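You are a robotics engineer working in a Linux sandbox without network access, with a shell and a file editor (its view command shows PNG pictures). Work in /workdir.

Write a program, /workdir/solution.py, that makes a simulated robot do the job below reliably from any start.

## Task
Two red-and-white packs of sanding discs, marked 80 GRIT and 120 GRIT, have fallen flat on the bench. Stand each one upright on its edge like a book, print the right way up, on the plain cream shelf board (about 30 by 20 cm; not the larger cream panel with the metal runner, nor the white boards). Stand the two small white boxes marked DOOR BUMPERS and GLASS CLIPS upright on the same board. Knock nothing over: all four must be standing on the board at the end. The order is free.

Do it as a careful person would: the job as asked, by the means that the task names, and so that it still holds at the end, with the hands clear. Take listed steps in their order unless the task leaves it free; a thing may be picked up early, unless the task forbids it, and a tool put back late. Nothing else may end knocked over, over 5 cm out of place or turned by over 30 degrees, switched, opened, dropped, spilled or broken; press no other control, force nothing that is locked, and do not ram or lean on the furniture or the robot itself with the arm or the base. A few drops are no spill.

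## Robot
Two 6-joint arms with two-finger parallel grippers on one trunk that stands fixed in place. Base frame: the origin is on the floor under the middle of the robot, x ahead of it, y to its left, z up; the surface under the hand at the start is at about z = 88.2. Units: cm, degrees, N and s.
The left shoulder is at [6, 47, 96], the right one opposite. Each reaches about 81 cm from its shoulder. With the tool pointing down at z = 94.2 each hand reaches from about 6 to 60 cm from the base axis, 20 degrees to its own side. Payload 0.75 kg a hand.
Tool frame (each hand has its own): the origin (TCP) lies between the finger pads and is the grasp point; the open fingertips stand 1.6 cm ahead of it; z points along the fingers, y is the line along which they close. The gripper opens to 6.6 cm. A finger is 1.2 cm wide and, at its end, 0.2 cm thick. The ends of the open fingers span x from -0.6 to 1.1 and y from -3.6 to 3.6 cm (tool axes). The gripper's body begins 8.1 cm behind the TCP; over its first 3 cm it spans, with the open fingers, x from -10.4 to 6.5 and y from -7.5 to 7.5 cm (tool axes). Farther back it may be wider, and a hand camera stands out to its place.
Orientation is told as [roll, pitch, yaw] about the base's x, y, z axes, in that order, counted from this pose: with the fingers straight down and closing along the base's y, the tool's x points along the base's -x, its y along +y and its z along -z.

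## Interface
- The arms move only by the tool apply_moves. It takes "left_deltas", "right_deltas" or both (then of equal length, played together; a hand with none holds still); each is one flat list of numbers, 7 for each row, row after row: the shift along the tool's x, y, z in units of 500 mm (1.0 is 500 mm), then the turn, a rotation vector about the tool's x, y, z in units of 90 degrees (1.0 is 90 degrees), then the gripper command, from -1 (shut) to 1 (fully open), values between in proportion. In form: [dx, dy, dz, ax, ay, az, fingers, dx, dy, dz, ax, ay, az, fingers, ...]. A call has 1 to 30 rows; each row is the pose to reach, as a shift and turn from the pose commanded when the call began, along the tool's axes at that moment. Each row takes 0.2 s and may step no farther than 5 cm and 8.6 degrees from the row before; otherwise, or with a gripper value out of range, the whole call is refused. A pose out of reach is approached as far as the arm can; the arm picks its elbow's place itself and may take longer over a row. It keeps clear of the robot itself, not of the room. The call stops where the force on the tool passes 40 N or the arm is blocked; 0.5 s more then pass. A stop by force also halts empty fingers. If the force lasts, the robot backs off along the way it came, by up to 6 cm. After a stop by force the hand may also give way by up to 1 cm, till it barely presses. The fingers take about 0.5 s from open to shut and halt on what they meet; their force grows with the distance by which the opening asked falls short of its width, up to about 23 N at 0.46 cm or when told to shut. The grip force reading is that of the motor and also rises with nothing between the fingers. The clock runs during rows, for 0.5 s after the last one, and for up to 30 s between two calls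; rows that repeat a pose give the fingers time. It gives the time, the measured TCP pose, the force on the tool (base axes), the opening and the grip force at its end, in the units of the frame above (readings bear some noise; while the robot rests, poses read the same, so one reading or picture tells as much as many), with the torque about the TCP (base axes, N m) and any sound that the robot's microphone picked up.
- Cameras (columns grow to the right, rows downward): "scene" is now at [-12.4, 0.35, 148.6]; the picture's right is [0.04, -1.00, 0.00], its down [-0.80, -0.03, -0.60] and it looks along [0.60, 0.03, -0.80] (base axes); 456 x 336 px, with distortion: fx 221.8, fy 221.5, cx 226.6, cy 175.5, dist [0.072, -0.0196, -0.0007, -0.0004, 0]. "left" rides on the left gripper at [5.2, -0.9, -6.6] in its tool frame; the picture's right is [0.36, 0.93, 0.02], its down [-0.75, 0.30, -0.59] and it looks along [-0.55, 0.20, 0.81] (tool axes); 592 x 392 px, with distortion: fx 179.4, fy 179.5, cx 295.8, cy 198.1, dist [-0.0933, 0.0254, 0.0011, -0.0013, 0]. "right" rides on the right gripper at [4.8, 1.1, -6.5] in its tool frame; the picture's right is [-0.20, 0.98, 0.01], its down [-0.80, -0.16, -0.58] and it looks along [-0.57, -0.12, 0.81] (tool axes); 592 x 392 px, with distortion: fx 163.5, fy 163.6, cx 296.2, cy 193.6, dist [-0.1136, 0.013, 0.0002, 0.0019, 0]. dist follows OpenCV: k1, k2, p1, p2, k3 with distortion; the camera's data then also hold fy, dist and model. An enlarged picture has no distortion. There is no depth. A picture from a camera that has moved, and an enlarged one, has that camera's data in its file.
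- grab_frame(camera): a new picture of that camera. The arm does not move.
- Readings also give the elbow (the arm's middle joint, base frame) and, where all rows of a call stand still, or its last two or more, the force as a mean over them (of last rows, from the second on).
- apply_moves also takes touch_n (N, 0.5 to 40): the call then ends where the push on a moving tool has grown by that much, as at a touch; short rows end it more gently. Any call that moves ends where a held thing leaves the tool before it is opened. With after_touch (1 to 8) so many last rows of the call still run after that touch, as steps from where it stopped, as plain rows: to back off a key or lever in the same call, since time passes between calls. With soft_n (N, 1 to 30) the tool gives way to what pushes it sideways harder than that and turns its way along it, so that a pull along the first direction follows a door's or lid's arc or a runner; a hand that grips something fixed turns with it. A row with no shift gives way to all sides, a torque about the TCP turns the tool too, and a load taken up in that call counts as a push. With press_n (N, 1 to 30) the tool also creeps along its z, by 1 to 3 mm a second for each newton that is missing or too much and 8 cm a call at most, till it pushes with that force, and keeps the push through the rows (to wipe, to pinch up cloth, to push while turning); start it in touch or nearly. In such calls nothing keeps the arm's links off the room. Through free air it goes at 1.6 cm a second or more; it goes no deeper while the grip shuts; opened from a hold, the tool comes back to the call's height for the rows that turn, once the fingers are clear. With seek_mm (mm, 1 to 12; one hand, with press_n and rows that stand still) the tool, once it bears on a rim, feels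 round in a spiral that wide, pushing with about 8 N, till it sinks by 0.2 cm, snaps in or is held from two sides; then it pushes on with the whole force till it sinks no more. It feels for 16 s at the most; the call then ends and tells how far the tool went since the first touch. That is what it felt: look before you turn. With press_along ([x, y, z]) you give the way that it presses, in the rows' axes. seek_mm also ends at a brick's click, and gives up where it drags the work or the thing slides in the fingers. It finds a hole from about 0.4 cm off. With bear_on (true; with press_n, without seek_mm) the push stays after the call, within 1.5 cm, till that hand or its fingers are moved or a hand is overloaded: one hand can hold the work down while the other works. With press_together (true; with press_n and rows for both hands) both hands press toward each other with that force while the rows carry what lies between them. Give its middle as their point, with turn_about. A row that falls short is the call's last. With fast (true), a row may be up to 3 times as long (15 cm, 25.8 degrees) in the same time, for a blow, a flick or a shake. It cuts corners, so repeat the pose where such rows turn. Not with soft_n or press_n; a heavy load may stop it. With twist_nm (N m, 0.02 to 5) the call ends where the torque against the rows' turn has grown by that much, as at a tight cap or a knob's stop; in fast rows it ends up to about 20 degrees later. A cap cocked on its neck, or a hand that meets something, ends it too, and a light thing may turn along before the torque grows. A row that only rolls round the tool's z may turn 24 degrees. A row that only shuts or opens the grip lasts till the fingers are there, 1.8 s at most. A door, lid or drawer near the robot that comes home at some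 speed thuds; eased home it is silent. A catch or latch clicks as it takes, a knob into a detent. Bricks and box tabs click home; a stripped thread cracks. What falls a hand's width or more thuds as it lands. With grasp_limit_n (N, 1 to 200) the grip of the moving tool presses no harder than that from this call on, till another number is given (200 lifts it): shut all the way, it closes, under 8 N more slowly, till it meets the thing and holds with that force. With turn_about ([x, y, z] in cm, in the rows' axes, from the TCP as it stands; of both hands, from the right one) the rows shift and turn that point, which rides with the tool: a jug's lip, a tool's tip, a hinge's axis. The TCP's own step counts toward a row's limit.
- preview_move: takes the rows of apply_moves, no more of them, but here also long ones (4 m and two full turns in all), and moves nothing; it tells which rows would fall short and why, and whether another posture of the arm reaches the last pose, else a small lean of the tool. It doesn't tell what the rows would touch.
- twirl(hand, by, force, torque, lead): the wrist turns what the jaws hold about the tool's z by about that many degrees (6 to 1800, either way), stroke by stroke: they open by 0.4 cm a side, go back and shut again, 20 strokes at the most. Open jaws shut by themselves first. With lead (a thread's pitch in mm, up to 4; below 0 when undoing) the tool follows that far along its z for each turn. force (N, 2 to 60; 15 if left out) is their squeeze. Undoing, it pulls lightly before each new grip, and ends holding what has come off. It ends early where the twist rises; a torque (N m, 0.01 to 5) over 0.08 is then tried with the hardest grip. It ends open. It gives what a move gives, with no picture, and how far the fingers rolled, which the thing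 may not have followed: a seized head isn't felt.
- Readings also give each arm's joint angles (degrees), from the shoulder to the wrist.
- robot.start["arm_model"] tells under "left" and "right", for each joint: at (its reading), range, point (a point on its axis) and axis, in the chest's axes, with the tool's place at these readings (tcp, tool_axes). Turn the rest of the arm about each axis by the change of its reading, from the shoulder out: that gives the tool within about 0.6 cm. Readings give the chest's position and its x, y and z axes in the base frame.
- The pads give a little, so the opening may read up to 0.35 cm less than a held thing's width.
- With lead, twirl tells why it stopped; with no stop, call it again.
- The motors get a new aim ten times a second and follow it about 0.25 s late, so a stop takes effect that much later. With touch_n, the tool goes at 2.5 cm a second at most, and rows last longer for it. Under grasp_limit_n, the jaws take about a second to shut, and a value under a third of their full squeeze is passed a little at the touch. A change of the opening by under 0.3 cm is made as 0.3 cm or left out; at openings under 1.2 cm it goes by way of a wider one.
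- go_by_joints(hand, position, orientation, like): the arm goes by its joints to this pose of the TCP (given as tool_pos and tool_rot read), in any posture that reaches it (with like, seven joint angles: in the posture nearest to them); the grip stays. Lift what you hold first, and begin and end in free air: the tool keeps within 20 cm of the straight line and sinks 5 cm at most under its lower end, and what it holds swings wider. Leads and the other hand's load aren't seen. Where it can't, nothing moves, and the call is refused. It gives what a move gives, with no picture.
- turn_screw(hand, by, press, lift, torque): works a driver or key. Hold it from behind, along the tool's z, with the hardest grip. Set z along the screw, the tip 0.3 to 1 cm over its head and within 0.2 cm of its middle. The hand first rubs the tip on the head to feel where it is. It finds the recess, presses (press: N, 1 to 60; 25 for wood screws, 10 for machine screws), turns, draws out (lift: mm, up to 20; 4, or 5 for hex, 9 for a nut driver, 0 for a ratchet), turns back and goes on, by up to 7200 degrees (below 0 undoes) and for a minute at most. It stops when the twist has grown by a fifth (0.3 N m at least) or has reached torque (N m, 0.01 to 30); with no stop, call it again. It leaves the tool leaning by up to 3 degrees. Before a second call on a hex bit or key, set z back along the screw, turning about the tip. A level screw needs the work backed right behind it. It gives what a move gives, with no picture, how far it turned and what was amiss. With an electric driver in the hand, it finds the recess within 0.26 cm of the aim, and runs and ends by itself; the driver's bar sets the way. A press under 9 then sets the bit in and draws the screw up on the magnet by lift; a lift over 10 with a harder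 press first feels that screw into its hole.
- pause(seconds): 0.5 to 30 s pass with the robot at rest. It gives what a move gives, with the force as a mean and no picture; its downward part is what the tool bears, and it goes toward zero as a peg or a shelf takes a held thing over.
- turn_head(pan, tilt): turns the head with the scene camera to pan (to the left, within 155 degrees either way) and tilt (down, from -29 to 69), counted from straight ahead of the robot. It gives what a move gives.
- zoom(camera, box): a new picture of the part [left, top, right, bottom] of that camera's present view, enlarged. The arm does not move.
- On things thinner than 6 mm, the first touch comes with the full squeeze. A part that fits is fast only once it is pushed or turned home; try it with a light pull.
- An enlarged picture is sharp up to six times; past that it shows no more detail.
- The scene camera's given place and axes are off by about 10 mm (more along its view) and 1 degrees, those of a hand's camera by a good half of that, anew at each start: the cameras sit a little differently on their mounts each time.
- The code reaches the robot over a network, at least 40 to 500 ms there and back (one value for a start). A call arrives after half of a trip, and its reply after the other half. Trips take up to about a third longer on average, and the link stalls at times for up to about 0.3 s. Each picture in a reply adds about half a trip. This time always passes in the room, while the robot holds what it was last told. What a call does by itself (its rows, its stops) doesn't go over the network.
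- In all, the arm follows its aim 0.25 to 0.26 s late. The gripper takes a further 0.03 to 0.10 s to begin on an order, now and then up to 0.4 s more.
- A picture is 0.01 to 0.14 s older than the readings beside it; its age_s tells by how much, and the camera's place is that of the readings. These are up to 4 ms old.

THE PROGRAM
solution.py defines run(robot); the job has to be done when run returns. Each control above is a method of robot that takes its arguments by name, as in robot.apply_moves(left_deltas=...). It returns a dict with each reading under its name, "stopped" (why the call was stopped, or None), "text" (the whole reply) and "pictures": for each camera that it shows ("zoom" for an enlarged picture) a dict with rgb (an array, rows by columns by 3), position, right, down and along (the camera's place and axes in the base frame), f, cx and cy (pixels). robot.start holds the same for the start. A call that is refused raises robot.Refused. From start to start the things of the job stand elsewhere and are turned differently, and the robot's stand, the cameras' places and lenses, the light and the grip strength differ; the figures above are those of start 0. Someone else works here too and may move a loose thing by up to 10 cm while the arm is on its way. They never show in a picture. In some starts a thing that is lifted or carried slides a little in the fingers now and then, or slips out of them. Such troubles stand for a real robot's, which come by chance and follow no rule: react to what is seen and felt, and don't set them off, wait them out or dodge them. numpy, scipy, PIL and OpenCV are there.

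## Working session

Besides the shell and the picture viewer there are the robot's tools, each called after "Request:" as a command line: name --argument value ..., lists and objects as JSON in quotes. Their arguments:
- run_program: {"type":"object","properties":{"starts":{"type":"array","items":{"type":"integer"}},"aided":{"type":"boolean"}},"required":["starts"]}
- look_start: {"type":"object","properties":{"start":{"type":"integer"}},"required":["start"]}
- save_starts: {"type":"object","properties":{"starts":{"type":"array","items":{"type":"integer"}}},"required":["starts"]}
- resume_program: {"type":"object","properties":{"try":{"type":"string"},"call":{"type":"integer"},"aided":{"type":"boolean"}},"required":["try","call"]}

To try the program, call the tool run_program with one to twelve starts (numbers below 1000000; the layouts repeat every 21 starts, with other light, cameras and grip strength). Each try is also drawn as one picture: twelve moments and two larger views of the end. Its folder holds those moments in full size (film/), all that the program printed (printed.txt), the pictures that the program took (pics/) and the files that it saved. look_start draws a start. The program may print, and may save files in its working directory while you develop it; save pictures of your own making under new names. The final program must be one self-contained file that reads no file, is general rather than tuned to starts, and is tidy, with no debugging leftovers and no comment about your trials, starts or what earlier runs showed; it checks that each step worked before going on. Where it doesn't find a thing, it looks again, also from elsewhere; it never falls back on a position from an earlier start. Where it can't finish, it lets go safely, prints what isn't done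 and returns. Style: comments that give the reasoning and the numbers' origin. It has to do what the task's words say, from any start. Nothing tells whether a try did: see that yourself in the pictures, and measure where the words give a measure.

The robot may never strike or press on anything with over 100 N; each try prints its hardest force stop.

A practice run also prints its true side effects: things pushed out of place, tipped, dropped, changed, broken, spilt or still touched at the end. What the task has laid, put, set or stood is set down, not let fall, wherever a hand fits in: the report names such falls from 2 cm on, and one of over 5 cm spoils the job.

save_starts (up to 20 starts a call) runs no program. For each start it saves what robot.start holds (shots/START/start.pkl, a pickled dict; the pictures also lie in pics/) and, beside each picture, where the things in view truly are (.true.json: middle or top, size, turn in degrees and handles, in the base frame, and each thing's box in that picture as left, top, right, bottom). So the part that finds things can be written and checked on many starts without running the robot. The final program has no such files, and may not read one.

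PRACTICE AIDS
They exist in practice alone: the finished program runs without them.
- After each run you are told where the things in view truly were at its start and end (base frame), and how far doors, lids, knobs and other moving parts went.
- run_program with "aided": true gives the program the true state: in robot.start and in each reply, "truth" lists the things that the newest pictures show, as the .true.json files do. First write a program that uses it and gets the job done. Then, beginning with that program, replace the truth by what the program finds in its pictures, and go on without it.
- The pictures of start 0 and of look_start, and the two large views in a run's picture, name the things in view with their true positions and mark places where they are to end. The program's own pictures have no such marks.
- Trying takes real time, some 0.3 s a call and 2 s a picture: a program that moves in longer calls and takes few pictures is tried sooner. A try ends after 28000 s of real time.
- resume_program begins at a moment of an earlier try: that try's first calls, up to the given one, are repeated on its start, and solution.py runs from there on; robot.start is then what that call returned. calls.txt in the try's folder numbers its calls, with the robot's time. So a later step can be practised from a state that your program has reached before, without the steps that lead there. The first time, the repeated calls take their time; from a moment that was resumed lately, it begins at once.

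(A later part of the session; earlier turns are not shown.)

View /workdir/v/p.png

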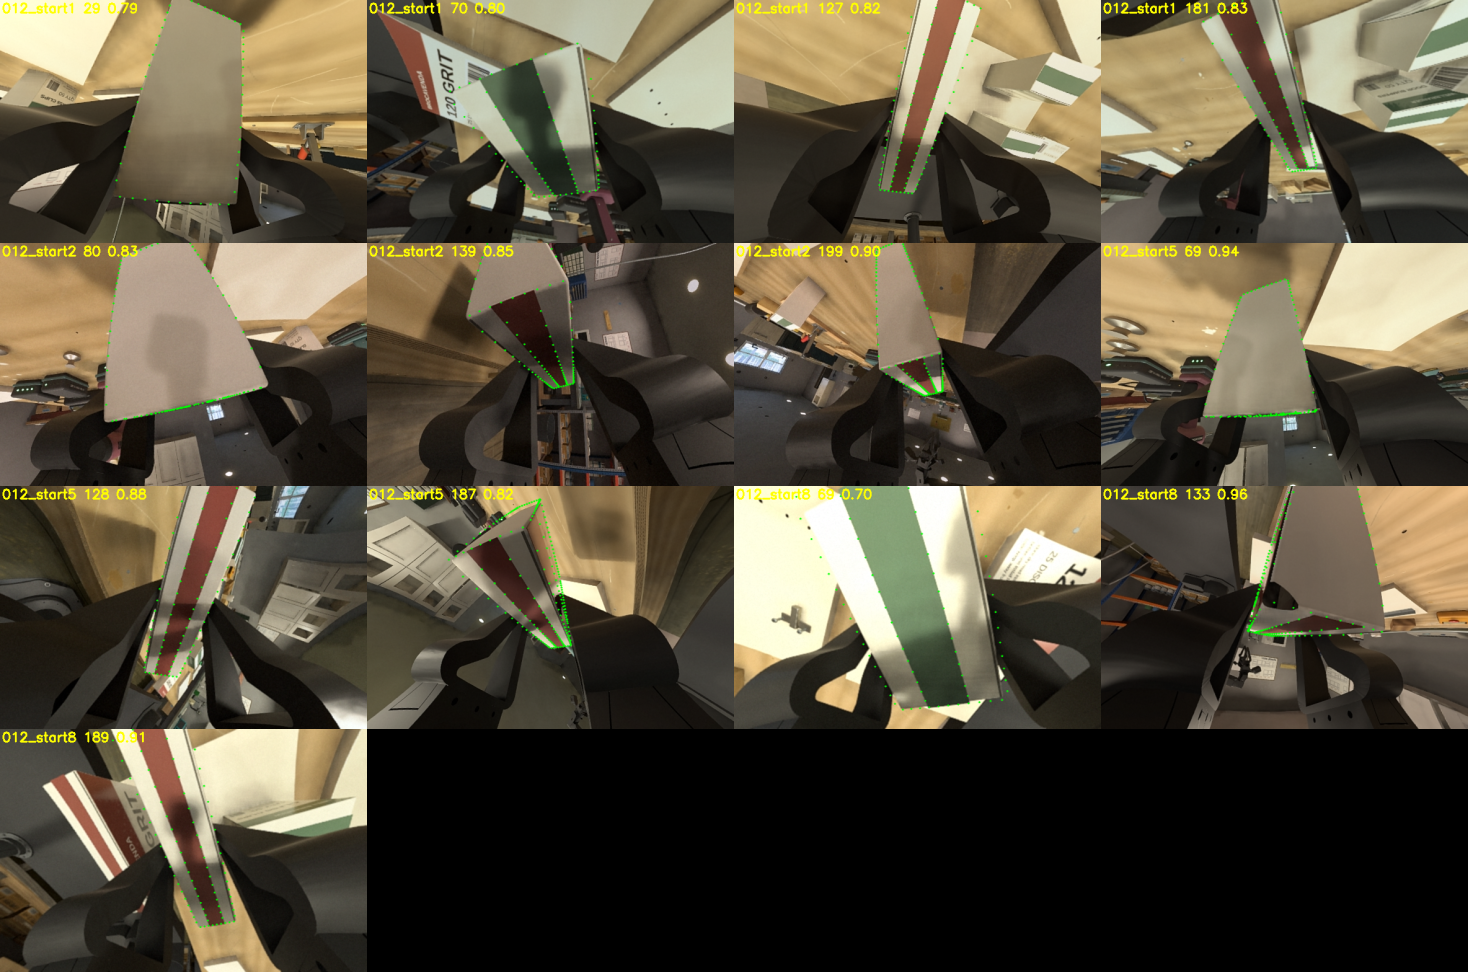

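```bash
cd /workdir && wc -l src/*.py && cat src/a_geometry.py src/b_vision.py
```

```text
  144 src/a_geometry.py
  356 src/b_vision.py
  269 src/c_arm.py
  243 src/d_bench.py
  300 src/e_plan.py
  200 src/f_job.py
 1512 total
from collections import Counter
from contextlib import suppress
from copy import copy
from functools import lru_cache
from itertools import product

import cv2
import numpy as np
from scipy.optimize import least_squares
from scipy.spatial.transform import Rotation

# ----------------------------------------------------------------------------------------------
# Geometry. Poses are 4 x 4 matrices; lengths are in cm and angles in degrees throughout.
# ----------------------------------------------------------------------------------------------

X, Y, UP = np.eye(3)


def unit(v):
    return v / np.maximum(np.linalg.norm(v, axis=-1, keepdims=True), 1e-9)


def ramp(value, zero, one):
    """0 at `zero`, 1 at `one`, linear between: a soft threshold."""
    return np.clip((value - zero) / (one - zero), 0, 1)


def turn(vector):
    """Rotation matrix (or matrices) of a rotation vector."""
    return Rotation.from_rotvec(np.array(vector, float), degrees=True).as_matrix()


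def turn_vector(matrix):
    return Rotation.from_matrix(matrix).as_rotvec(degrees=True)


def about(axis, angle):
    """Rotation matrices about one axis, for an angle or an array of them."""
    cross, angle = np.cross(np.eye(3), axis), np.radians(angle)[..., None, None]
    return np.eye(3) + np.sin(angle) * cross + (1 - np.cos(angle)) * (cross @ cross)


def heading(v):
    return np.degrees(np.arctan2(v[1], v[0]))


def frame(rotation, position):
    pose = np.zeros(np.broadcast_shapes(np.shape(rotation)[:-2], np.shape(position)[:-1]) + (4, 4))
    pose[..., :3, :3], pose[..., :3, 3], pose[..., 3, 3] = rotation, position, 1
    return pose


def inverse(pose):
    back = np.swapaxes(pose[..., :3, :3], -1, -2)
    return frame(back, -(back @ pose[..., :3, 3:])[..., 0])


def shifted(pose, by):
    return frame(pose[..., :3, :3], pose[..., :3, 3] + by)


def turned(pose, vector, pivot):
    """The pose turned by a rotation vector about a point."""
    rotation = turn(vector)
    return frame(rotation, pivot - rotation @ pivot) @ pose


def varied(pose, x, axes):
    """The pose shifted by x[:3] along the axes of another pose, and turned by x[3:6] about them."""
    return axes @ frame(turn(x[..., 3:6]), x[..., :3]) @ inverse(axes) @ pose


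def placed(pose, points):
    """Points given in the pose's own frame (of one pose or of many), in the outer frame."""
    return points @ np.swapaxes(pose[..., :3, :3], -1, -2) + pose[..., None, :3, 3]


def gap(a, b):
    """Distance and angle between two poses."""
    step = inverse(a) @ b
    return np.linalg.norm(step[..., :3, 3], axis=-1), np.linalg.norm(turn_vector(step[..., :3, :3]), axis=-1)


def blend(a, b, share):
    """The pose that share of the way from a to b."""
    step = inverse(a) @ b
    return a @ frame(turn(share * turn_vector(step[:3, :3])), share * step[:3, 3])


def sweep(*poses):
    """Poses along straight lines through these, at most 1.5 cm and 5 degrees apart."""
    steps = [poses[0][None]]
    for a, b in zip(poses, poses[1:]):
        cm, degrees = gap(a, b)
        steps.append(blend(a, b, np.linspace(0, 1, int(max(cm / 1.5, degrees / 5)) + 2)[1:, None]))
    return np.concatenate(steps)


def grid(*axes):
    return np.stack(np.meshgrid(*axes, indexing='ij'), -1).reshape(-1, len(axes)).astype(float)


CORNERS = grid((-1, 1), (-1, 1), (-1, 1))


class Thing:
    """A block. Its own x, y and z lie along its width, its thickness and its print's way up."""

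    def __init__(self, kind, size, pose):
        self.kind, self.size, self.pose = kind, np.array(size, float), pose

    def at(self, pose):
        return Thing(self.kind, self.size, pose)

    @property
    def middle(self):
        return self.pose[..., :3, 3]

    @property
    def corners(self):
        return placed(self.pose, CORNERS * self.size / 2)

    @property
    def bottom(self):
        return self.corners[..., 2].min(-1)

    @property
    def lies_flat(self):
        return abs(self.pose[2, 1]) > 0.7

    def distance(self, points):
        """Of the points from its surface; below 0 inside."""
        beyond = abs(placed(inverse(self.pose), points)) - self.size / 2
        return np.linalg.norm(np.maximum(beyond, 0), axis=-1) + np.minimum(beyond.max(-1), 0)

    def separation(self, other):
        """The widest gap between it and another block, along the faces' normals."""
        def beyond_faces(a, b):
            pose = inverse(a.pose) @ b.pose
            return (abs(pose[..., :3, 3]) - abs(pose[..., :3, :3]) @ b.size / 2 - a.size / 2).max(-1)

        return np.maximum(beyond_faces(self, other), beyond_faces(other, self))


# ----------------------------------------------------------------------------------------------
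# Seeing. Packs, boxes and the board are all blocks. A random search over the colours of a
# block's faces finds it roughly, then a fit to its edges finds it to about a pixel.
# ----------------------------------------------------------------------------------------------

class Kind:
    """The look of a block, in coordinates from -1 to 1 along its width, thickness and height.

    A carton has a band of ink at the top of its front and back and a stripe of it along its
    top, so the ink also tells which way up the print is.
    """

    def __init__(self, name, size, ink=None):
        self.name, self.size, self.ink = name, np.array(size), ink
        faces = [side * axis for axis in np.eye(3) for side in (1, -1)]

        # Spots on the faces, placed clear of the ink's borders.
        steps = (-0.85, -0.45, 0, 0.45, 0.85), (-0.72, 0, 0.72), (-0.8, -0.3, 0.3, 0.65, 0.87)
        spots = [(p, n) for n in faces for p in grid(*[(k,) if k else s for k, s in zip(n, steps)])]
        self.spot, self.spot_face = map(np.array, zip(*spots))
        self.spot_ink = self.inked(self.spot, self.spot_face)

        # Marks along the edges, each with the face on either side and the way into that side.
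        lines = [(a + b, np.cross(a, b), (a, b), (-b, -a))
                 for i, a in enumerate(faces) for b in faces[:i] if a @ b == 0]
        rim = [(mid + t * way, sides) for mid, way, sides, _ in lines for t in (-0.75, 0, 0.75)]
        self.rim, self.rim_faces = map(np.array, zip(*rim))
        if ink:
            lines += [(UP + s * STRIPE * Y, X, (UP, UP), (Y, -Y)) for s in (1, -1)]
            lines += [(s * Y + BAND * UP, X, (s * Y, s * Y), (UP, -UP)) for s in (1, -1)]
        marks = [(mid + t * way, way, sides, inward) for mid, way, sides, inward in lines
                 for t in np.linspace(-0.9, 0.9, int(6 + abs(way @ self.size)))]
        self.mark, self.mark_way, self.mark_faces, self.mark_inward = map(np.array, zip(*marks))
        self.mark_ink = self.inked(self.mark[:, None] + 0.01 * self.mark_inward, self.mark_faces)

    def inked(self, point, face):
        stripe = (face[..., 2] > 0) & (abs(point[..., 1]) < STRIPE)
        band = (face[..., 1] != 0) & (point[..., 2] > BAND)
        return (stripe | band) & (self.ink is not None)


# Measured in enlarged pictures: the stripe is 38 % of a carton's thickness and the band is the
# top 24 % of its height. The sizes are only first guesses; each thing is measured when found.
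STRIPE, BAND = 0.38, 0.52
PACK = Kind('pack of sanding discs', (13.5, 3.0, 14.0), 'red')
BOX = Kind('small box', (9.0, 5.0, 11.0), 'green')
BOARD = Kind('shelf board', (30.0, 20.0, 1.8))

# The bench's wood reflects this share of what the cream board does, in red, green and blue.
# There is wood in every picture, so it serves to take out each camera's colour cast.
WOOD = np.array([0.755, 0.67, 0.545])

UNSEEN = 0.4    # the score of a colour that can't be seen: between right (1) and wrong (0 or less)
RANDOM = np.random.default_rng(0)


def camera_pose(picture):
    axes = np.column_stack([picture['right'], picture['down'], picture['along']])
    return frame(Rotation.from_matrix(axes).as_matrix(), picture['position'])


def sample(image, pixels, outside=0):
    flat = np.clip(pixels, -1e4, 1e4).astype(np.float32).reshape(len(pixels), -1, 2)
    values = cv2.remap(image, flat, None, cv2.INTER_LINEAR, borderValue=(outside,) * 4)
    return values.reshape(pixels.shape[:-1] + image.shape[2:])


class View:
    """A picture, its camera, and its colours as they would be with the board for white."""

    def __init__(self, picture, pose, white=None):
        self.pose = pose
        self.focal = np.array([picture['f'], picture.get('fy', picture['f'])])
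        self.centre = np.array([picture['cx'], picture['cy']])
        self.dist = np.array(picture.get('dist', np.zeros(5)), float)
        rgb = cv2.GaussianBlur(np.asarray(picture['rgb'], np.float32), (0, 0), 0.7)
        self.clear = np.ones(rgb.shape[:2], np.float32)     # 0 where the robot is in the way
        self.white = self.white_by_wood(rgb) if white is None else white
        self.rgb = (rgb / self.white).astype(np.float32)

        # Log ratios don't change with shade. Typical (redness, yellowness, light):
        # card (0, -0.05, 0.1), wood (0.11, 0.2, -0.4), red ink (0.64, 0.2, -1.1),
        # green ink (-0.23, 0.1, -0.6). The limits lie between these.
        red, green, blue = cv2.split(np.log(self.rgb + 0.03))
        redness, yellowness, self.light = red - green, green - blue, green
        self.tint = redness - 0.55 * yellowness     # 0 for wood, and for card lit by the wood
        self.ink = {
            'red': ramp(self.tint, 0.1, 0.3) * ramp(self.light, -2.8, -2.3),
            'green': (ramp(self.tint, -0.06, -0.16) * ramp(redness, 0.08, 0)
                      * ramp(yellowness, -0.12, -0.02) * ramp(self.light, -2.2, -1.7)),
            None: np.zeros_like(red)}
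        self.pale = (ramp(redness + yellowness, 0.29, 0.12) * ramp(abs(self.tint), 0.16, 0.08)
                     * ramp(self.light, -1.6, -1.1))
        self.bright = self.pale * ramp(self.light, -0.7, -0.3)      # card or board facing up

    def white_by_wood(self, rgb):
        # Most of what lies within the arms' reach at about the bench's height is bare wood.
        pixels = self.pixels(grid(np.arange(30, 70, 2), np.arange(-50, 51, 2), (88,)))
        return np.median(sample(rgb, pixels)[sample(self.clear, pixels) > 0.99], axis=0) / WOOD

    def project(self, points):
        """Pixels of points in the camera's frame; far outside the picture if they can't show."""
        depth = np.maximum(points[..., 2], 0.01)
        x, y = points[..., 0] / depth, points[..., 1] / depth
        r2 = np.minimum(x * x + y * y, 4.0)     # the lens model is of no use farther out
        k1, k2, p1, p2, k3 = self.dist
        gain = np.where(r2 < 4.0, 1 + r2 * (k1 + r2 * (k2 + r2 * k3)), 10)
        bent = (x * gain + 2 * p1 * x * y + p2 * (r2 + 2 * x * x),
                y * gain + 2 * p2 * x * y + p1 * (r2 + 2 * y * y))
        return np.stack(bent, -1) * self.focal + self.centre

    def pixels(self, points):
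        return self.project(placed(inverse(self.pose), points))

    def hide(self, points):
        """Marks what a convex body covers."""
        pixels = np.clip(self.pixels(points), -3000, 3000).astype(np.int32)
        cv2.fillConvexPoly(self.clear, cv2.convexHull(pixels), 0)

    def without(self, bodies):
        view = copy(self)
        view.clear = self.clear.copy()
        for points in bodies:
            view.hide(points)
        return view

    def without_ink_of(self, cartons):
        """The view without these cartons' inked tops, so that they aren't taken for another's."""
        top = 1.08 * np.maximum(CORNERS, (-1, -1, BAND - 0.15))
        return self.without(placed(carton.pose, top * carton.size / 2) for carton in cartons)

    def looking_past(self, others, thing):
        """The view without those of the others that stand between the thing and the camera."""
        spots = placed(thing.pose, thing.kind.mark[::3] * thing.size / 2)
        rays = spots + unit(self.pose[:3, 3] - spots) * np.arange(1, 30)[:, None, None]
        return self.without(other.corners for other in others if other is not thing
                            and (thing.kind is BOARD or other.distance(rays).min() < 0))

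    def on_level(self, pixels, height):
        """Where the pixels' rays meet that height."""
        lens = np.array([[self.focal[0], 0, self.centre[0]], [0, self.focal[1], self.centre[1]], UP])
        flat = cv2.undistortPoints(np.array(pixels, float).reshape(-1, 1, 2), lens, self.dist)[:, 0]
        rays = np.column_stack([flat, np.ones(len(flat))]) @ self.pose[:3, :3].T
        return self.pose[:3, 3] + rays * ((height - self.pose[2, 3]) / np.minimum(rays[:, 2], -0.01))[:, None]


def colour_score(view, kind, sizes, poses):
    """How well the colours agree with the block at each pose (camera frame); 2 at best."""
    half = np.reshape(sizes, (-1, 1, 3)) / 2
    eye = -np.einsum('nij,ni->nj', poses[:, :3, :3], poses[:, :3, 3])

    def facing(points, faces):
        return (eye @ faces.T - (points * faces).sum(-1)) / np.linalg.norm(eye, axis=1)[:, None]

    def mean(values, weights):
        return ((values * weights).sum(1) + 0.3 * UNSEEN) / (weights.sum(1) + 0.3)

    def colours(points):
        return np.moveaxis(sample(maps, view.project(placed(poses, points))), -1, 0)

    maps = np.dstack([view.ink[kind.ink], view.pale, view.bright, view.clear]) * view.clear[..., None]
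    spots, rim = kind.spot * half, kind.rim * half
    shown = np.clip(facing(spots, kind.spot_face), 0, 0.6)
    outline = facing(rim, kind.rim_faces[:, 0]) * facing(rim, kind.rim_faces[:, 1]) < 0
    ink, pale, bright, clear = colours(spots)
    card = np.where(view.pose[2, :3] @ poses[:, :3, :3] @ kind.spot_face.T > 0.7, bright, pale)
    out_ink, out_pale, _, _ = colours(rim + 0.7 * kind.rim_faces.sum(1))    # beside the outline
    unseen = UNSEEN * (1 - clear)
    return (mean(ink - 0.5 * card + unseen, shown * kind.spot_ink)
            + mean(card - ink + unseen, shown * ~kind.spot_ink)
            - mean(out_ink + (0.4 if kind.ink else 1) * out_pale, outline))


def search(score, guesses, spread):
    """The best parameters found by breeding from the best guesses, and their score.

    spread holds the first step for each parameter, or rows of steps in several together.
    """
    spread = np.diag(spread) if np.ndim(spread) == 1 else spread
    for shrink in (1, 0.75, 0.55, 0.4, 0.3, 0.2, 0.12):
        best = guesses[np.argsort(-score(guesses))[:40]]
        young = np.repeat(best, 10, axis=0)
        guesses = np.vstack([best, young + shrink * RANDOM.normal(size=young.shape) @ spread])
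    scores = score(guesses)
    return guesses[scores.argmax()], scores.max()


def colour_steps(view, pixels, outward, offsets, suits):
    """For each mark and each offset along its normal, how much like its edge that looks (0 to 1).

    suits(inner, outer) rates the colours at pixels on both sides of a step.
    """
    step = outward[:, None]
    line = pixels[:, None] + step * offsets[:, None]
    inner, outer = sample(view.rgb, line - 0.7 * step), sample(view.rgb, line + 0.7 * step)
    slope = np.linalg.norm(inner - outer, axis=-1)
    peak = slope >= cv2.dilate(slope, np.ones((1, 7), np.uint8))
    peak[:, [0, -1]] = False
    contrast = slope / (0.1 + np.linalg.norm(inner + outer, axis=-1) / 2)
    clear = sample(view.clear, line - 3 * step) * sample(view.clear, line + 3 * step) > 0.99
    return peak * clear * ramp(contrast, 0.015, 0.08) * suits(line - 2 * step, line + 2 * step)


def fit_marks(view, marks, x, mean, sigma, reaches):
    """Moves the parameters x, believed to be mean +- sigma, till a model's edges lie on the picture's.

    marks(x) gives a function from parameters to the pixels of the marks that show at x, their
    outward normals and their rating of colours. Edges are sought within each of the reaches
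    (pixels) in turn. Returns x and the share of the marks that lie on an edge.
    """
    x, sigma = np.array(x, float), np.array(sigma, float)
    for reach in reaches:
        locate, outward, suits = marks(x)
        pixels = locate(x)
        seen = sample(view.clear, pixels) > 0.99 if len(pixels) else np.zeros(0)
        if seen.sum() < 20:
            return x, 0.0
        rows, offsets = np.arange(len(pixels)), np.arange(-reach, reach + 0.01, 0.25)
        steps = colour_steps(view, pixels, outward, offsets, suits) * seen[:, None]
        slopes = np.column_stack([((locate(x + d) - pixels) * outward).sum(1) * 1000
                                  for d in np.diag(sigma / 1000)]) * seen[:, None]
        pull = (mean - x) / sigma

        # First the move that suits all marks together, so that print or a neighbouring edge
        # can't capture a part of them; then least squares on the steps nearest to that.
        width = 0.6 + reach / 8
        nearness = np.minimum(steps @ np.exp(-((offsets[:, None] - offsets) / width) ** 2), 1)
        nearness[:, [0, -1]] = 0

        def score(moves):
            index = np.clip(np.rint((moves @ slopes.T + reach) * 4), 0, len(offsets) - 1)
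            return nearness[rows, index.astype(int)].sum(1) - ((moves - pull) ** 2).sum(1)

        stiffness = slopes.T @ slopes / seen.sum() / (reach / 8) ** 2 + np.eye(len(x))
        spread = np.linalg.cholesky(np.linalg.inv(stiffness)).T
        guesses = RANDOM.normal(size=(1500, len(x))) @ spread * np.linspace(0, 2, 1500)[:, None]
        move, _ = search(score, guesses, 0.7 * spread)
        for _ in range(4):
            trust = steps * np.exp(-((offsets - (slopes @ move)[:, None]) / (1.5 * width)) ** 2)
            offset, trust = offsets[trust.argmax(1)], trust.max(1)
            move = np.linalg.solve(slopes.T @ (slopes * trust[:, None]) + np.eye(len(x)),
                                   slopes.T @ (offset * trust) + pull)
        x += move * sigma
    found = (abs(offset - slopes @ move) < 1.3) & (trust > 0.1)
    # Between card and more card, or the board, an edge may be too faint to show.
    faint = np.minimum(*(sample(view.pale, pixels + side * outward) for side in (3, -3))) > 0.3
    return x, found.sum() / np.where(faint & ~found, 0.4, 1)[seen].sum()


def fit_block(view, kind, model, x, mean, sigma, reaches=(20, 12, 6, 3)):
    """Edge fit of a block; model(x) gives its pose in the camera's frame and its size."""
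    sign = -1 if kind.ink == 'green' else 1

    def marks(now):
        pose, size = model(now)
        to_eye = unit(inverse(pose)[:3, 3] - kind.mark * size / 2)
        shown = (kind.mark_faces * to_eye[:, None]).sum(-1) > 0.1      # not just grazed
        keep = np.flatnonzero(shown.any(1) & ~(shown & kind.mark_ink).all(1))
        side = (shown * (1 + kind.mark_ink)).argmax(1)[keep]            # the inner side: ink first
        inked, crease = kind.mark_ink[keep, side][:, None], shown[keep].all(1)[:, None]

        def locate(trial, by=0):
            pose, size = model(trial)
            return view.project(placed(pose, kind.mark[keep] * size / 2 + by))

        def suits(inner, outer):
            ink = ramp(sign * (sample(view.tint, inner) - sample(view.tint, outer)), 0.02, 0.1)
            no_ink = (1 - sample(view.ink[kind.ink], inner)) * (1 - sample(view.ink[kind.ink], outer))
            pale_in, pale_out = sample(view.pale, inner), sample(view.pale, outer)
            beyond = np.where(crease, pale_out, 1 - pale_out)       # more card, or likely wood
            return np.where(inked, ink, no_ink * (0.4 + 0.6 * pale_in) * (0.5 + 0.5 * beyond))

        pixels = locate(now)
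        normal = unit(locate(now, 0.02 * kind.mark_way[keep]) - pixels)[:, ::-1] * (1, -1)
        inward = locate(now, 0.02 * kind.mark_inward[keep, side]) - pixels
        return locate, -normal * np.sign((normal * inward).sum(1))[:, None], suits

    return fit_marks(view, marks, x, mean, sigma, reaches)


def best_of(attempts, enough=0.9):
    """The best of these attempts, each (result, support); no more are made once one is good enough."""
    best = None, -1.0
    for attempt in attempts:
        best = max(best, attempt, key=lambda found: found[1])
        if best[1] >= enough:
            break
    return best


# The outline of a fingertip as the hand's camera sees it: outer edge, end and inner edge, in tool
# axes with y counted from the pad. Fitted once to pictures of the gripper.
FINGER_OUTLINE = np.array([[[1.60, 1.17, -1.4], [0.85, 0.27, 1.6]],
                           [[0.85, 0.04, 1.6], [-0.11, 0.04, 1.6]],
                           [[-0.11, 0.04, 1.6], [-1.12, 0.30, -1.4]]])
MIRROR = np.array([1, -1, 1])


def fit_mount(view, mount, opening):
    """The hand camera's true pose in the tool's frame, from where it sees the open fingertips."""
    ends = FINGER_OUTLINE + opening / 2 * Y
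    way = np.tile(ends[:, 1] - ends[:, 0], (10, 1))
    points = np.linspace(ends[:, 0], ends[:, 1], 12)[1:-1].reshape(-1, 3)
    points, way = np.vstack([points, points * MIRROR]), np.vstack([way, -way * MIRROR])

    def moved(x):
        return frame(mount[:3, :3] @ turn(x[3:]), mount[:3, 3] + x[:3])

    def locate(x, by=0):
        return view.project(placed(inverse(moved(x)), points + by))

    def dark_inside(inner, outer):
        dark = sample(view.light, inner)
        return ramp(dark, -0.9, -1.3) * ramp(sample(view.light, outer) - dark, 0.2, 0.7)

    def marks(x):
        return locate, unit(locate(x, 0.01 * way) - locate(x))[:, ::-1] * (-1, 1), dark_inside

    sigma = np.array([0.5, 0.5, 0.6, 0.4, 0.4, 0.4])    # as much as a hand's camera may be off
    x, support = best_of(fit_marks(view, marks, guess, np.zeros(6), sigma, (24, 12, 6, 3))
                         for guess in RANDOM.normal(size=(12, 6)) * sigma)
    return moved(x), support


def hide_fingers(view, mount, opening):
    """Marks what the fingers cover in a hand's picture."""
    ends = FINGER_OUTLINE + opening / 2 * Y
    for side in (np.ones(3), MIRROR):
        (outer, a), _, (b, inner) = view.project(placed(inverse(mount), ends * side))
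        wedge = np.array([a + 8 * (outer - a), a, b, b + 8 * (inner - b)])
        cv2.fillPoly(view.clear, [np.rint(wedge).astype(np.int32)], 0)


def fit_near(view, thing, sigma, axes):
    """A thing's pose as this view has it, and the fit's support.

    It is sought round where it should be, within about sigma: three shifts along the axes and
    three turns about them.
    """
    kind, size, sigma = thing.kind, thing.size, np.array(sigma, float)

    def seen(x):
        return inverse(view.pose) @ varied(thing.pose, x, axes)

    def score(xs):
        return colour_score(view, kind, size, seen(xs)) - 0.02 * ((xs / sigma) ** 2).sum(1)

    def attempt(afresh):
        x = search(score, RANDOM.normal(size=(1500, 6)) * sigma, 0.35 * sigma)[0] if afresh else np.zeros(6)
        x, support = fit_block(view, kind, lambda x: (seen(x), size), x, np.zeros(6), sigma)
        looks_right = colour_score(view, kind, size, seen(x)[None])[0] > (0.7 if kind.ink else 0.6)
        return view.pose @ seen(x), support * looks_right

    return best_of((attempt(k > 0) for k in range(5)), 0.85)
```

```bash
cd /workdir && cat src/c_arm.py
```

```text
# ----------------------------------------------------------------------------------------------
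# The arms. Ways are worked out in joint angles, so that every row is known to be within reach.
# Joints here are waist, shoulder, elbow, forearm roll, wrist pitch and wrist roll, all counted
# in the right arm's sense.
# ----------------------------------------------------------------------------------------------

# From robot.start["arm_model"]: the distances between the joints, and the upper arm's crank.
UPPER_ARM, FOREARM, HAND, CRANK = 30.59, 30.0, 19.97, 11.25
# The joints' ranges, cut short of the straight wrist, where a small step of the tool needs a large
# one of the joints, and of the stretched elbow, where friction alone reads as 40 N and stops a move.
LOWEST = np.array([-174, -103, 42, -174, 5, -174])
HIGHEST = np.array([174, 69, 168, 174, 125, 174])
# From readings set against commands: each joint sags by so much, and friction makes it trail by
# so much. The shoulder's figures are those at 50 cm of reach, and grow in proportion to it.
SAG, STICTION = np.array([0, 1.3, 0.45, 0.1, -0.1, 0]), np.array([0.2, 0.95, 0.5, 0.25, 0.3, 0.2])
FINGERS_DOWN = np.diag([-1.0, 1.0, -1.0])
FULL_OPENING = 6.6
SQUEEZE = 15        # N; ten times a carton's weight, and two thirds of the full grip
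TIP = np.array([0.35, 0, 1.6])      # midway between the fingertips, from FINGER_OUTLINE


class Trouble(Exception):
    """A step didn't work out; the bench has to be looked at afresh."""


def forward(joints):
    """The tool's pose, counted from the shoulder, for one set of joint angles or many."""
    waist, shoulder, elbow, roll, pitch, twist = np.moveaxis(joints, -1, 0)
    upper, fore = (about(UP, waist) @ about(Y, shoulder + bend) for bend in (CRANK, elbow))
    tool = fore @ about(UP, roll) @ about(Y, pitch) @ about(UP, twist)
    return frame(tool, (UPPER_ARM * upper + FOREARM * fore + HAND * tool)[..., 2])


def backward(pose):
    """Joint angles for one pose or many, counted from the shoulder; stretched if out of reach."""
    def acos(value):
        return np.degrees(np.arccos(np.clip(value, -1, 1)))

    def atan(y, x):
        return np.degrees(np.arctan2(y, x))

    wrist = pose[..., :3, 3] - HAND * pose[..., :3, 2]
    span = np.linalg.norm(wrist, axis=-1)
    waist = atan(wrist[..., 1], wrist[..., 0])
    shoulder = (acos(wrist[..., 2] / span) - CRANK
                - acos((UPPER_ARM ** 2 + span ** 2 - FOREARM ** 2) / (2 * UPPER_ARM * span)))
    elbow = acos((span ** 2 - UPPER_ARM ** 2 - FOREARM ** 2) / (2 * UPPER_ARM * FOREARM)) + CRANK
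    rest = about(Y, -shoulder - elbow) @ about(UP, -waist) @ pose[..., :3, :3]
    return np.stack([waist, shoulder, elbow, atan(rest[..., 1, 2], rest[..., 0, 2]),
                     acos(rest[..., 2, 2]), atan(rest[..., 2, 1], -rest[..., 2, 0])], -1)


def leeway(joints):
    """Degrees to the nearest joint limit; below 0 if out of reach.

    The last degrees of a stretching elbow add little reach, so they count for less.
    """
    return np.minimum((joints - LOWEST) * (1, 1, 0.6, 1, 1, 1), HIGHEST - joints).min(-1)


def aim_for(joints, sense):
    """What to command for the joints to end at these angles, each turning in that sense (-1 to 1)."""
    reach = np.linalg.norm(forward(joints)[..., :2, 3], axis=-1, keepdims=True)
    return joints + np.where(np.arange(6) == 1, reach / 50, 1) * (STICTION * sense - SAG)


def block_points(low, high, step=2.5):
    return grid(*[np.linspace(a, b, int(np.ceil((b - a) / step)) + 1) for a, b in zip(low, high)])


# The hand's bulk in tool axes, from the robot's description and from pictures of it: the rail
# that carries the fingers, the bracket on its back and the wrist.
HAND_PARTS = [block_points((-3.2, -7.5, -12), (3.2, 7.5, -8.1)),
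              block_points((-10.4, -2.6, -14), (-3.2, 2.6, -8.1)),
              block_points((-3.3, -3.3, -23), (3.3, 3.3, -12), 4)]
# A finger is a wedge: (z, half its width, inner face, outer face), y counted from the pad.
FINGER = np.array([(TIP[0] + side * half, y, z) for side in (-1, 0, 1) for z, half, *faces in
                   ((1.6, 0.5, 0, 0.3), (0, 0.95, 0.15, 0.75), (-2, 1.55, 0.35, 1.4),
                    (-4.5, 2.4, 0.6, 2.4), (-8, 2.4, 0.6, 2.4)) for y in faces])


class Arm:
    """One arm. Poses given to it are true ones, in the frame of the scene camera's survey.

    The readings are off by a fixed angle in each joint, and the survey by a shift. Both are
    learned from what the hand's camera sees.
    """

    def __init__(self, robot, side):
        self.robot, self.side = robot, side
        start = robot.start
        self.shoulder = np.add(start['chest position'], start['arm_model'][side]['point'][1])
        # Parked, the hand hangs 28 cm over the bench, out of the scene camera's way.
        self.parked = np.array([15.0 if side == 'left' else -15.0, -15, 85, 0, 110, 0])
        self.bias, self.offset, self.sightings = np.zeros(6), np.zeros(3), []
        self.read(start)
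        self.aim, self.asked = self.joints, FULL_OPENING
        view = View(start['pictures'][side], camera_pose(start['pictures'][side]))
        self.white = view.white
        self.mount, _ = fit_mount(view, inverse(self.pose) @ view.pose, self.opening)
        self.hand = np.vstack(self.hand_parts(FULL_OPENING))

    def read(self, reply):
        rotation = Rotation.from_euler('xyz', reply[self.side + '_tool_rot'], degrees=True).as_matrix()
        self.joints = backward(frame(rotation @ FINGERS_DOWN, reply[self.side + '_tool_pos'] - self.shoulder))
        self.opening = reply[self.side + '_gripper_width']

    def pose_at(self, joints):
        return shifted(forward(joints + self.bias), self.shoulder + self.offset)

    def joints_for(self, pose):
        return backward(shifted(pose, -self.shoulder - self.offset)) - self.bias

    @property
    def pose(self):
        return self.pose_at(self.joints)

    def learn(self, true_pose):
        """Takes in that the tool is truly at this pose now."""
        self.sightings.append((self.joints, true_pose))
        sigma = np.array([1.2, 0.7, 0.7, 3, 2.5, 4, 1.5, 1.5, 1.5])     # biases, then the shift

        def misfit(x):
            self.bias, self.offset = np.split(x * sigma, [6])
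            errors = [x]
            for reading, seen in self.sightings:
                pose = self.pose_at(reading)
                trust = 2 if seen is true_pose else 1
                errors += [trust * (pose - seen)[:3, 3] / 0.4,
                           trust * turn_vector(pose[:3, :3] @ seen[:3, :3].T) / 1.4]
            return np.concatenate(errors)

        misfit(least_squares(misfit, np.r_[self.bias, self.offset] / sigma, ftol=1e-3).x)
        self.offset += (true_pose - self.pose)[:3, 3]       # exact where it is needed next

    def hand_parts(self, opening):
        finger = FINGER + opening / 2 * Y
        camera = placed(self.mount, CORNERS * 1.0 - 0.8 * UP)     # a small cube behind its lens
        return [finger, finger * MIRROR, camera] + HAND_PARTS

    def parts(self):
        """Points of the hand's and the arm's parts as they are now, each part roughly convex."""
        tool, shoulder = self.pose, self.shoulder + self.offset
        wrist = tool[:3, 3] - HAND * tool[:3, 2]
        elbow = shoulder + UPPER_ARM * (about(UP, self.joints[0]) @ about(Y, self.joints[1] + CRANK))[:, 2]
        links = [(np.linspace(a, b, 7)[:, None] + 2.6 * CORNERS).reshape(-1, 3)
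                 for a, b in ((wrist, elbow), (elbow, shoulder))]
        return [placed(tool, part) for part in self.hand_parts(self.opening)] + links

    def room_to_body(self, joints):
        """How far the hand is from where the robot would halt it, for its deck or the arm's base.

        As preview_move tells, the deck begins 11.8 cm under the shoulder and ends 12.5 cm ahead
        of it, and the base takes up 10 cm round it.
        """
        x, y, z = np.moveaxis(placed(forward(joints), self.hand), -1, 0)
        return np.minimum(np.maximum(z + 11.8, x - 12.5), np.hypot(x, y) - 10).min(-1)

    def can_follow(self, poses, spare=0):
        """Whether the tool can go through these poses with so many degrees to spare."""
        joints = self.joints_for(poses)
        return (leeway(joints).min() > spare and abs(np.diff(joints, axis=0)).max() < 30
                and self.room_to_body(joints).min() > spare / 10)

    def view_of(self, picture):
        view = View(picture, self.pose @ self.mount, self.white)
        hide_fingers(view, self.mount, self.opening)
        return view

    def look(self):
        return self.view_of(self.robot.grab_frame(camera=self.side)['pictures'][self.side])

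    def play(self, rows, **options):
        """One call of apply_moves through these joint angles."""
        steps = inverse(forward(self.aim)) @ forward(rows)
        numbers = np.c_[steps[:, :3, 3] / 50, turn_vector(steps[:, :3, :3]) / 90,
                        np.full(len(rows), 2 * self.asked / FULL_OPENING - 1)]
        if 'press_n' in options:
            options['press_along'] = (-self.pose[2, :3]).tolist()       # straight down
        try:
            reply = self.robot.apply_moves(**{self.side + '_deltas': numbers.ravel().tolist()}, **options)
        except self.robot.Refused as refusal:
            raise Trouble(f'a move was refused ({refusal})') from refusal
        self.read(reply)
        self.aim = rows[-1]
        if reply['stopped'] or 'out of reach' in reply['text']:
            self.aim = self.joints      # the robot then counts the next rows from where it has got to
            raise Trouble(reply['stopped'] or 'the arm fell short')

    def follow(self, way, pace, **options):
        """Moves through a list of joint angles, at `pace` cm a row or less."""
        way = np.vstack([self.aim, np.clip(way, LOWEST, HIGHEST)])
        fine = np.vstack([np.linspace(a, b, int(abs(b - a).max() / 2) + 2) for a, b in zip(way, way[1:])])
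        cm, degrees = gap(forward(fine[:-1]), forward(fine[1:]))
        swing = min(7.8, 2.6 * pace)        # a row may turn the tool by 8.6 degrees at most
        # A large joint that swings fast reads as a force on the tool, and would stop the call.
        joint = (abs(np.diff(fine, axis=0)) / (0.7, 0.7, 0.7, 1.2, 1.2, 1.2)).max(1)
        done = np.r_[0, np.cumsum(np.max([cm / pace, degrees / swing, joint / swing], axis=0))]
        steps = np.r_[0.5, np.ones(max(0, int(np.ceil(done[-1] - 1)))), 0.5]     # ease in and out
        marks = np.cumsum(steps) / steps.sum() * done[-1]
        rows = np.column_stack([np.interp(marks, done, column) for column in fine.T])
        for first in range(0, len(rows), 30):
            self.play(rows[first:first + 30], **options)

    def move(self, poses, pace, **options):
        """Moves the tool through poses that lie close together."""
        if not self.can_follow(poses, -1):
            raise Trouble('the way is out of reach')
        joints = self.joints_for(poses)
        sense = np.clip(20 * unit(np.diff(joints, axis=0)), -1, 1)
        self.follow(aim_for(joints, np.vstack([sense[0], sense])), pace, **options)

    def move_to(self, pose, pace):
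        self.move(sweep(self.pose, pose), pace)

    def step_to(self, pose):
        """A short step from where the tool is read to be. Joints that turn back first take up their slack."""
        step = self.joints_for(pose) - self.joints
        sense = np.sign(step) * (abs(step) > 0.08)
        taut = aim_for(self.joints, 0.85 * sense)
        taut = np.where(sense * (taut - self.aim) > 0, taut, self.aim)
        self.follow([taut, taut + step], 1.0)

    def settle(self, pose):
        for _ in range(3):
            cm, degrees = gap(self.pose, pose)
            if cm < 0.22 and degrees < 1:
                return
            self.step_to(pose)
        if gap(self.pose, pose)[0] > 1:
            raise Trouble('the hand is held back')

    def grip(self, opening):
        self.asked = opening
        self.play(np.array([self.aim] * 3), grasp_limit_n=SQUEEZE)

    @property
    def is_holding(self):
        return self.asked == 0 and self.opening > 2       # the thinnest carton is 3 cm

    def raised(self, joints):
        """The same posture with the forearm as high as when parked."""
        return np.r_[joints[0], self.parked[1:3], joints[3:]]

    def way_up(self, pose):
        """From a pose to 12 cm over it, or as high as the arm reaches."""
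        ways = (sweep(pose, shifted(pose, cm * UP)) for cm in (12, 8, 4))
        return next((way for way in ways if self.can_follow(way, 2)), sweep(pose, pose))

    def swing_to(self, pose):
        """From the parked place: round at that height, then down."""
        joints = self.joints_for(self.way_up(pose)[::-1])
        self.follow([self.raised(joints[0]), *joints], 4.0)

    @property
    def is_parked(self):
        return np.allclose(self.aim, self.parked)

    def park(self):
        joints = self.joints_for(self.way_up(self.pose_at(self.aim)))
        self.follow([*joints, self.raised(joints[-1]), self.parked], 4.5)
        # Rows count from the pose last commanded, which can't be read. This call sets it outright.
        pose = shifted(forward(self.parked), self.shoulder)
        angles = Rotation.from_matrix(pose[:3, :3] @ FINGERS_DOWN).as_euler('xyz', degrees=True)
        with suppress(self.robot.Refused):
            self.read(self.robot.go_by_joints(hand=self.side, position=pose[:3, 3].tolist(),
                                              orientation=angles.tolist()))
```

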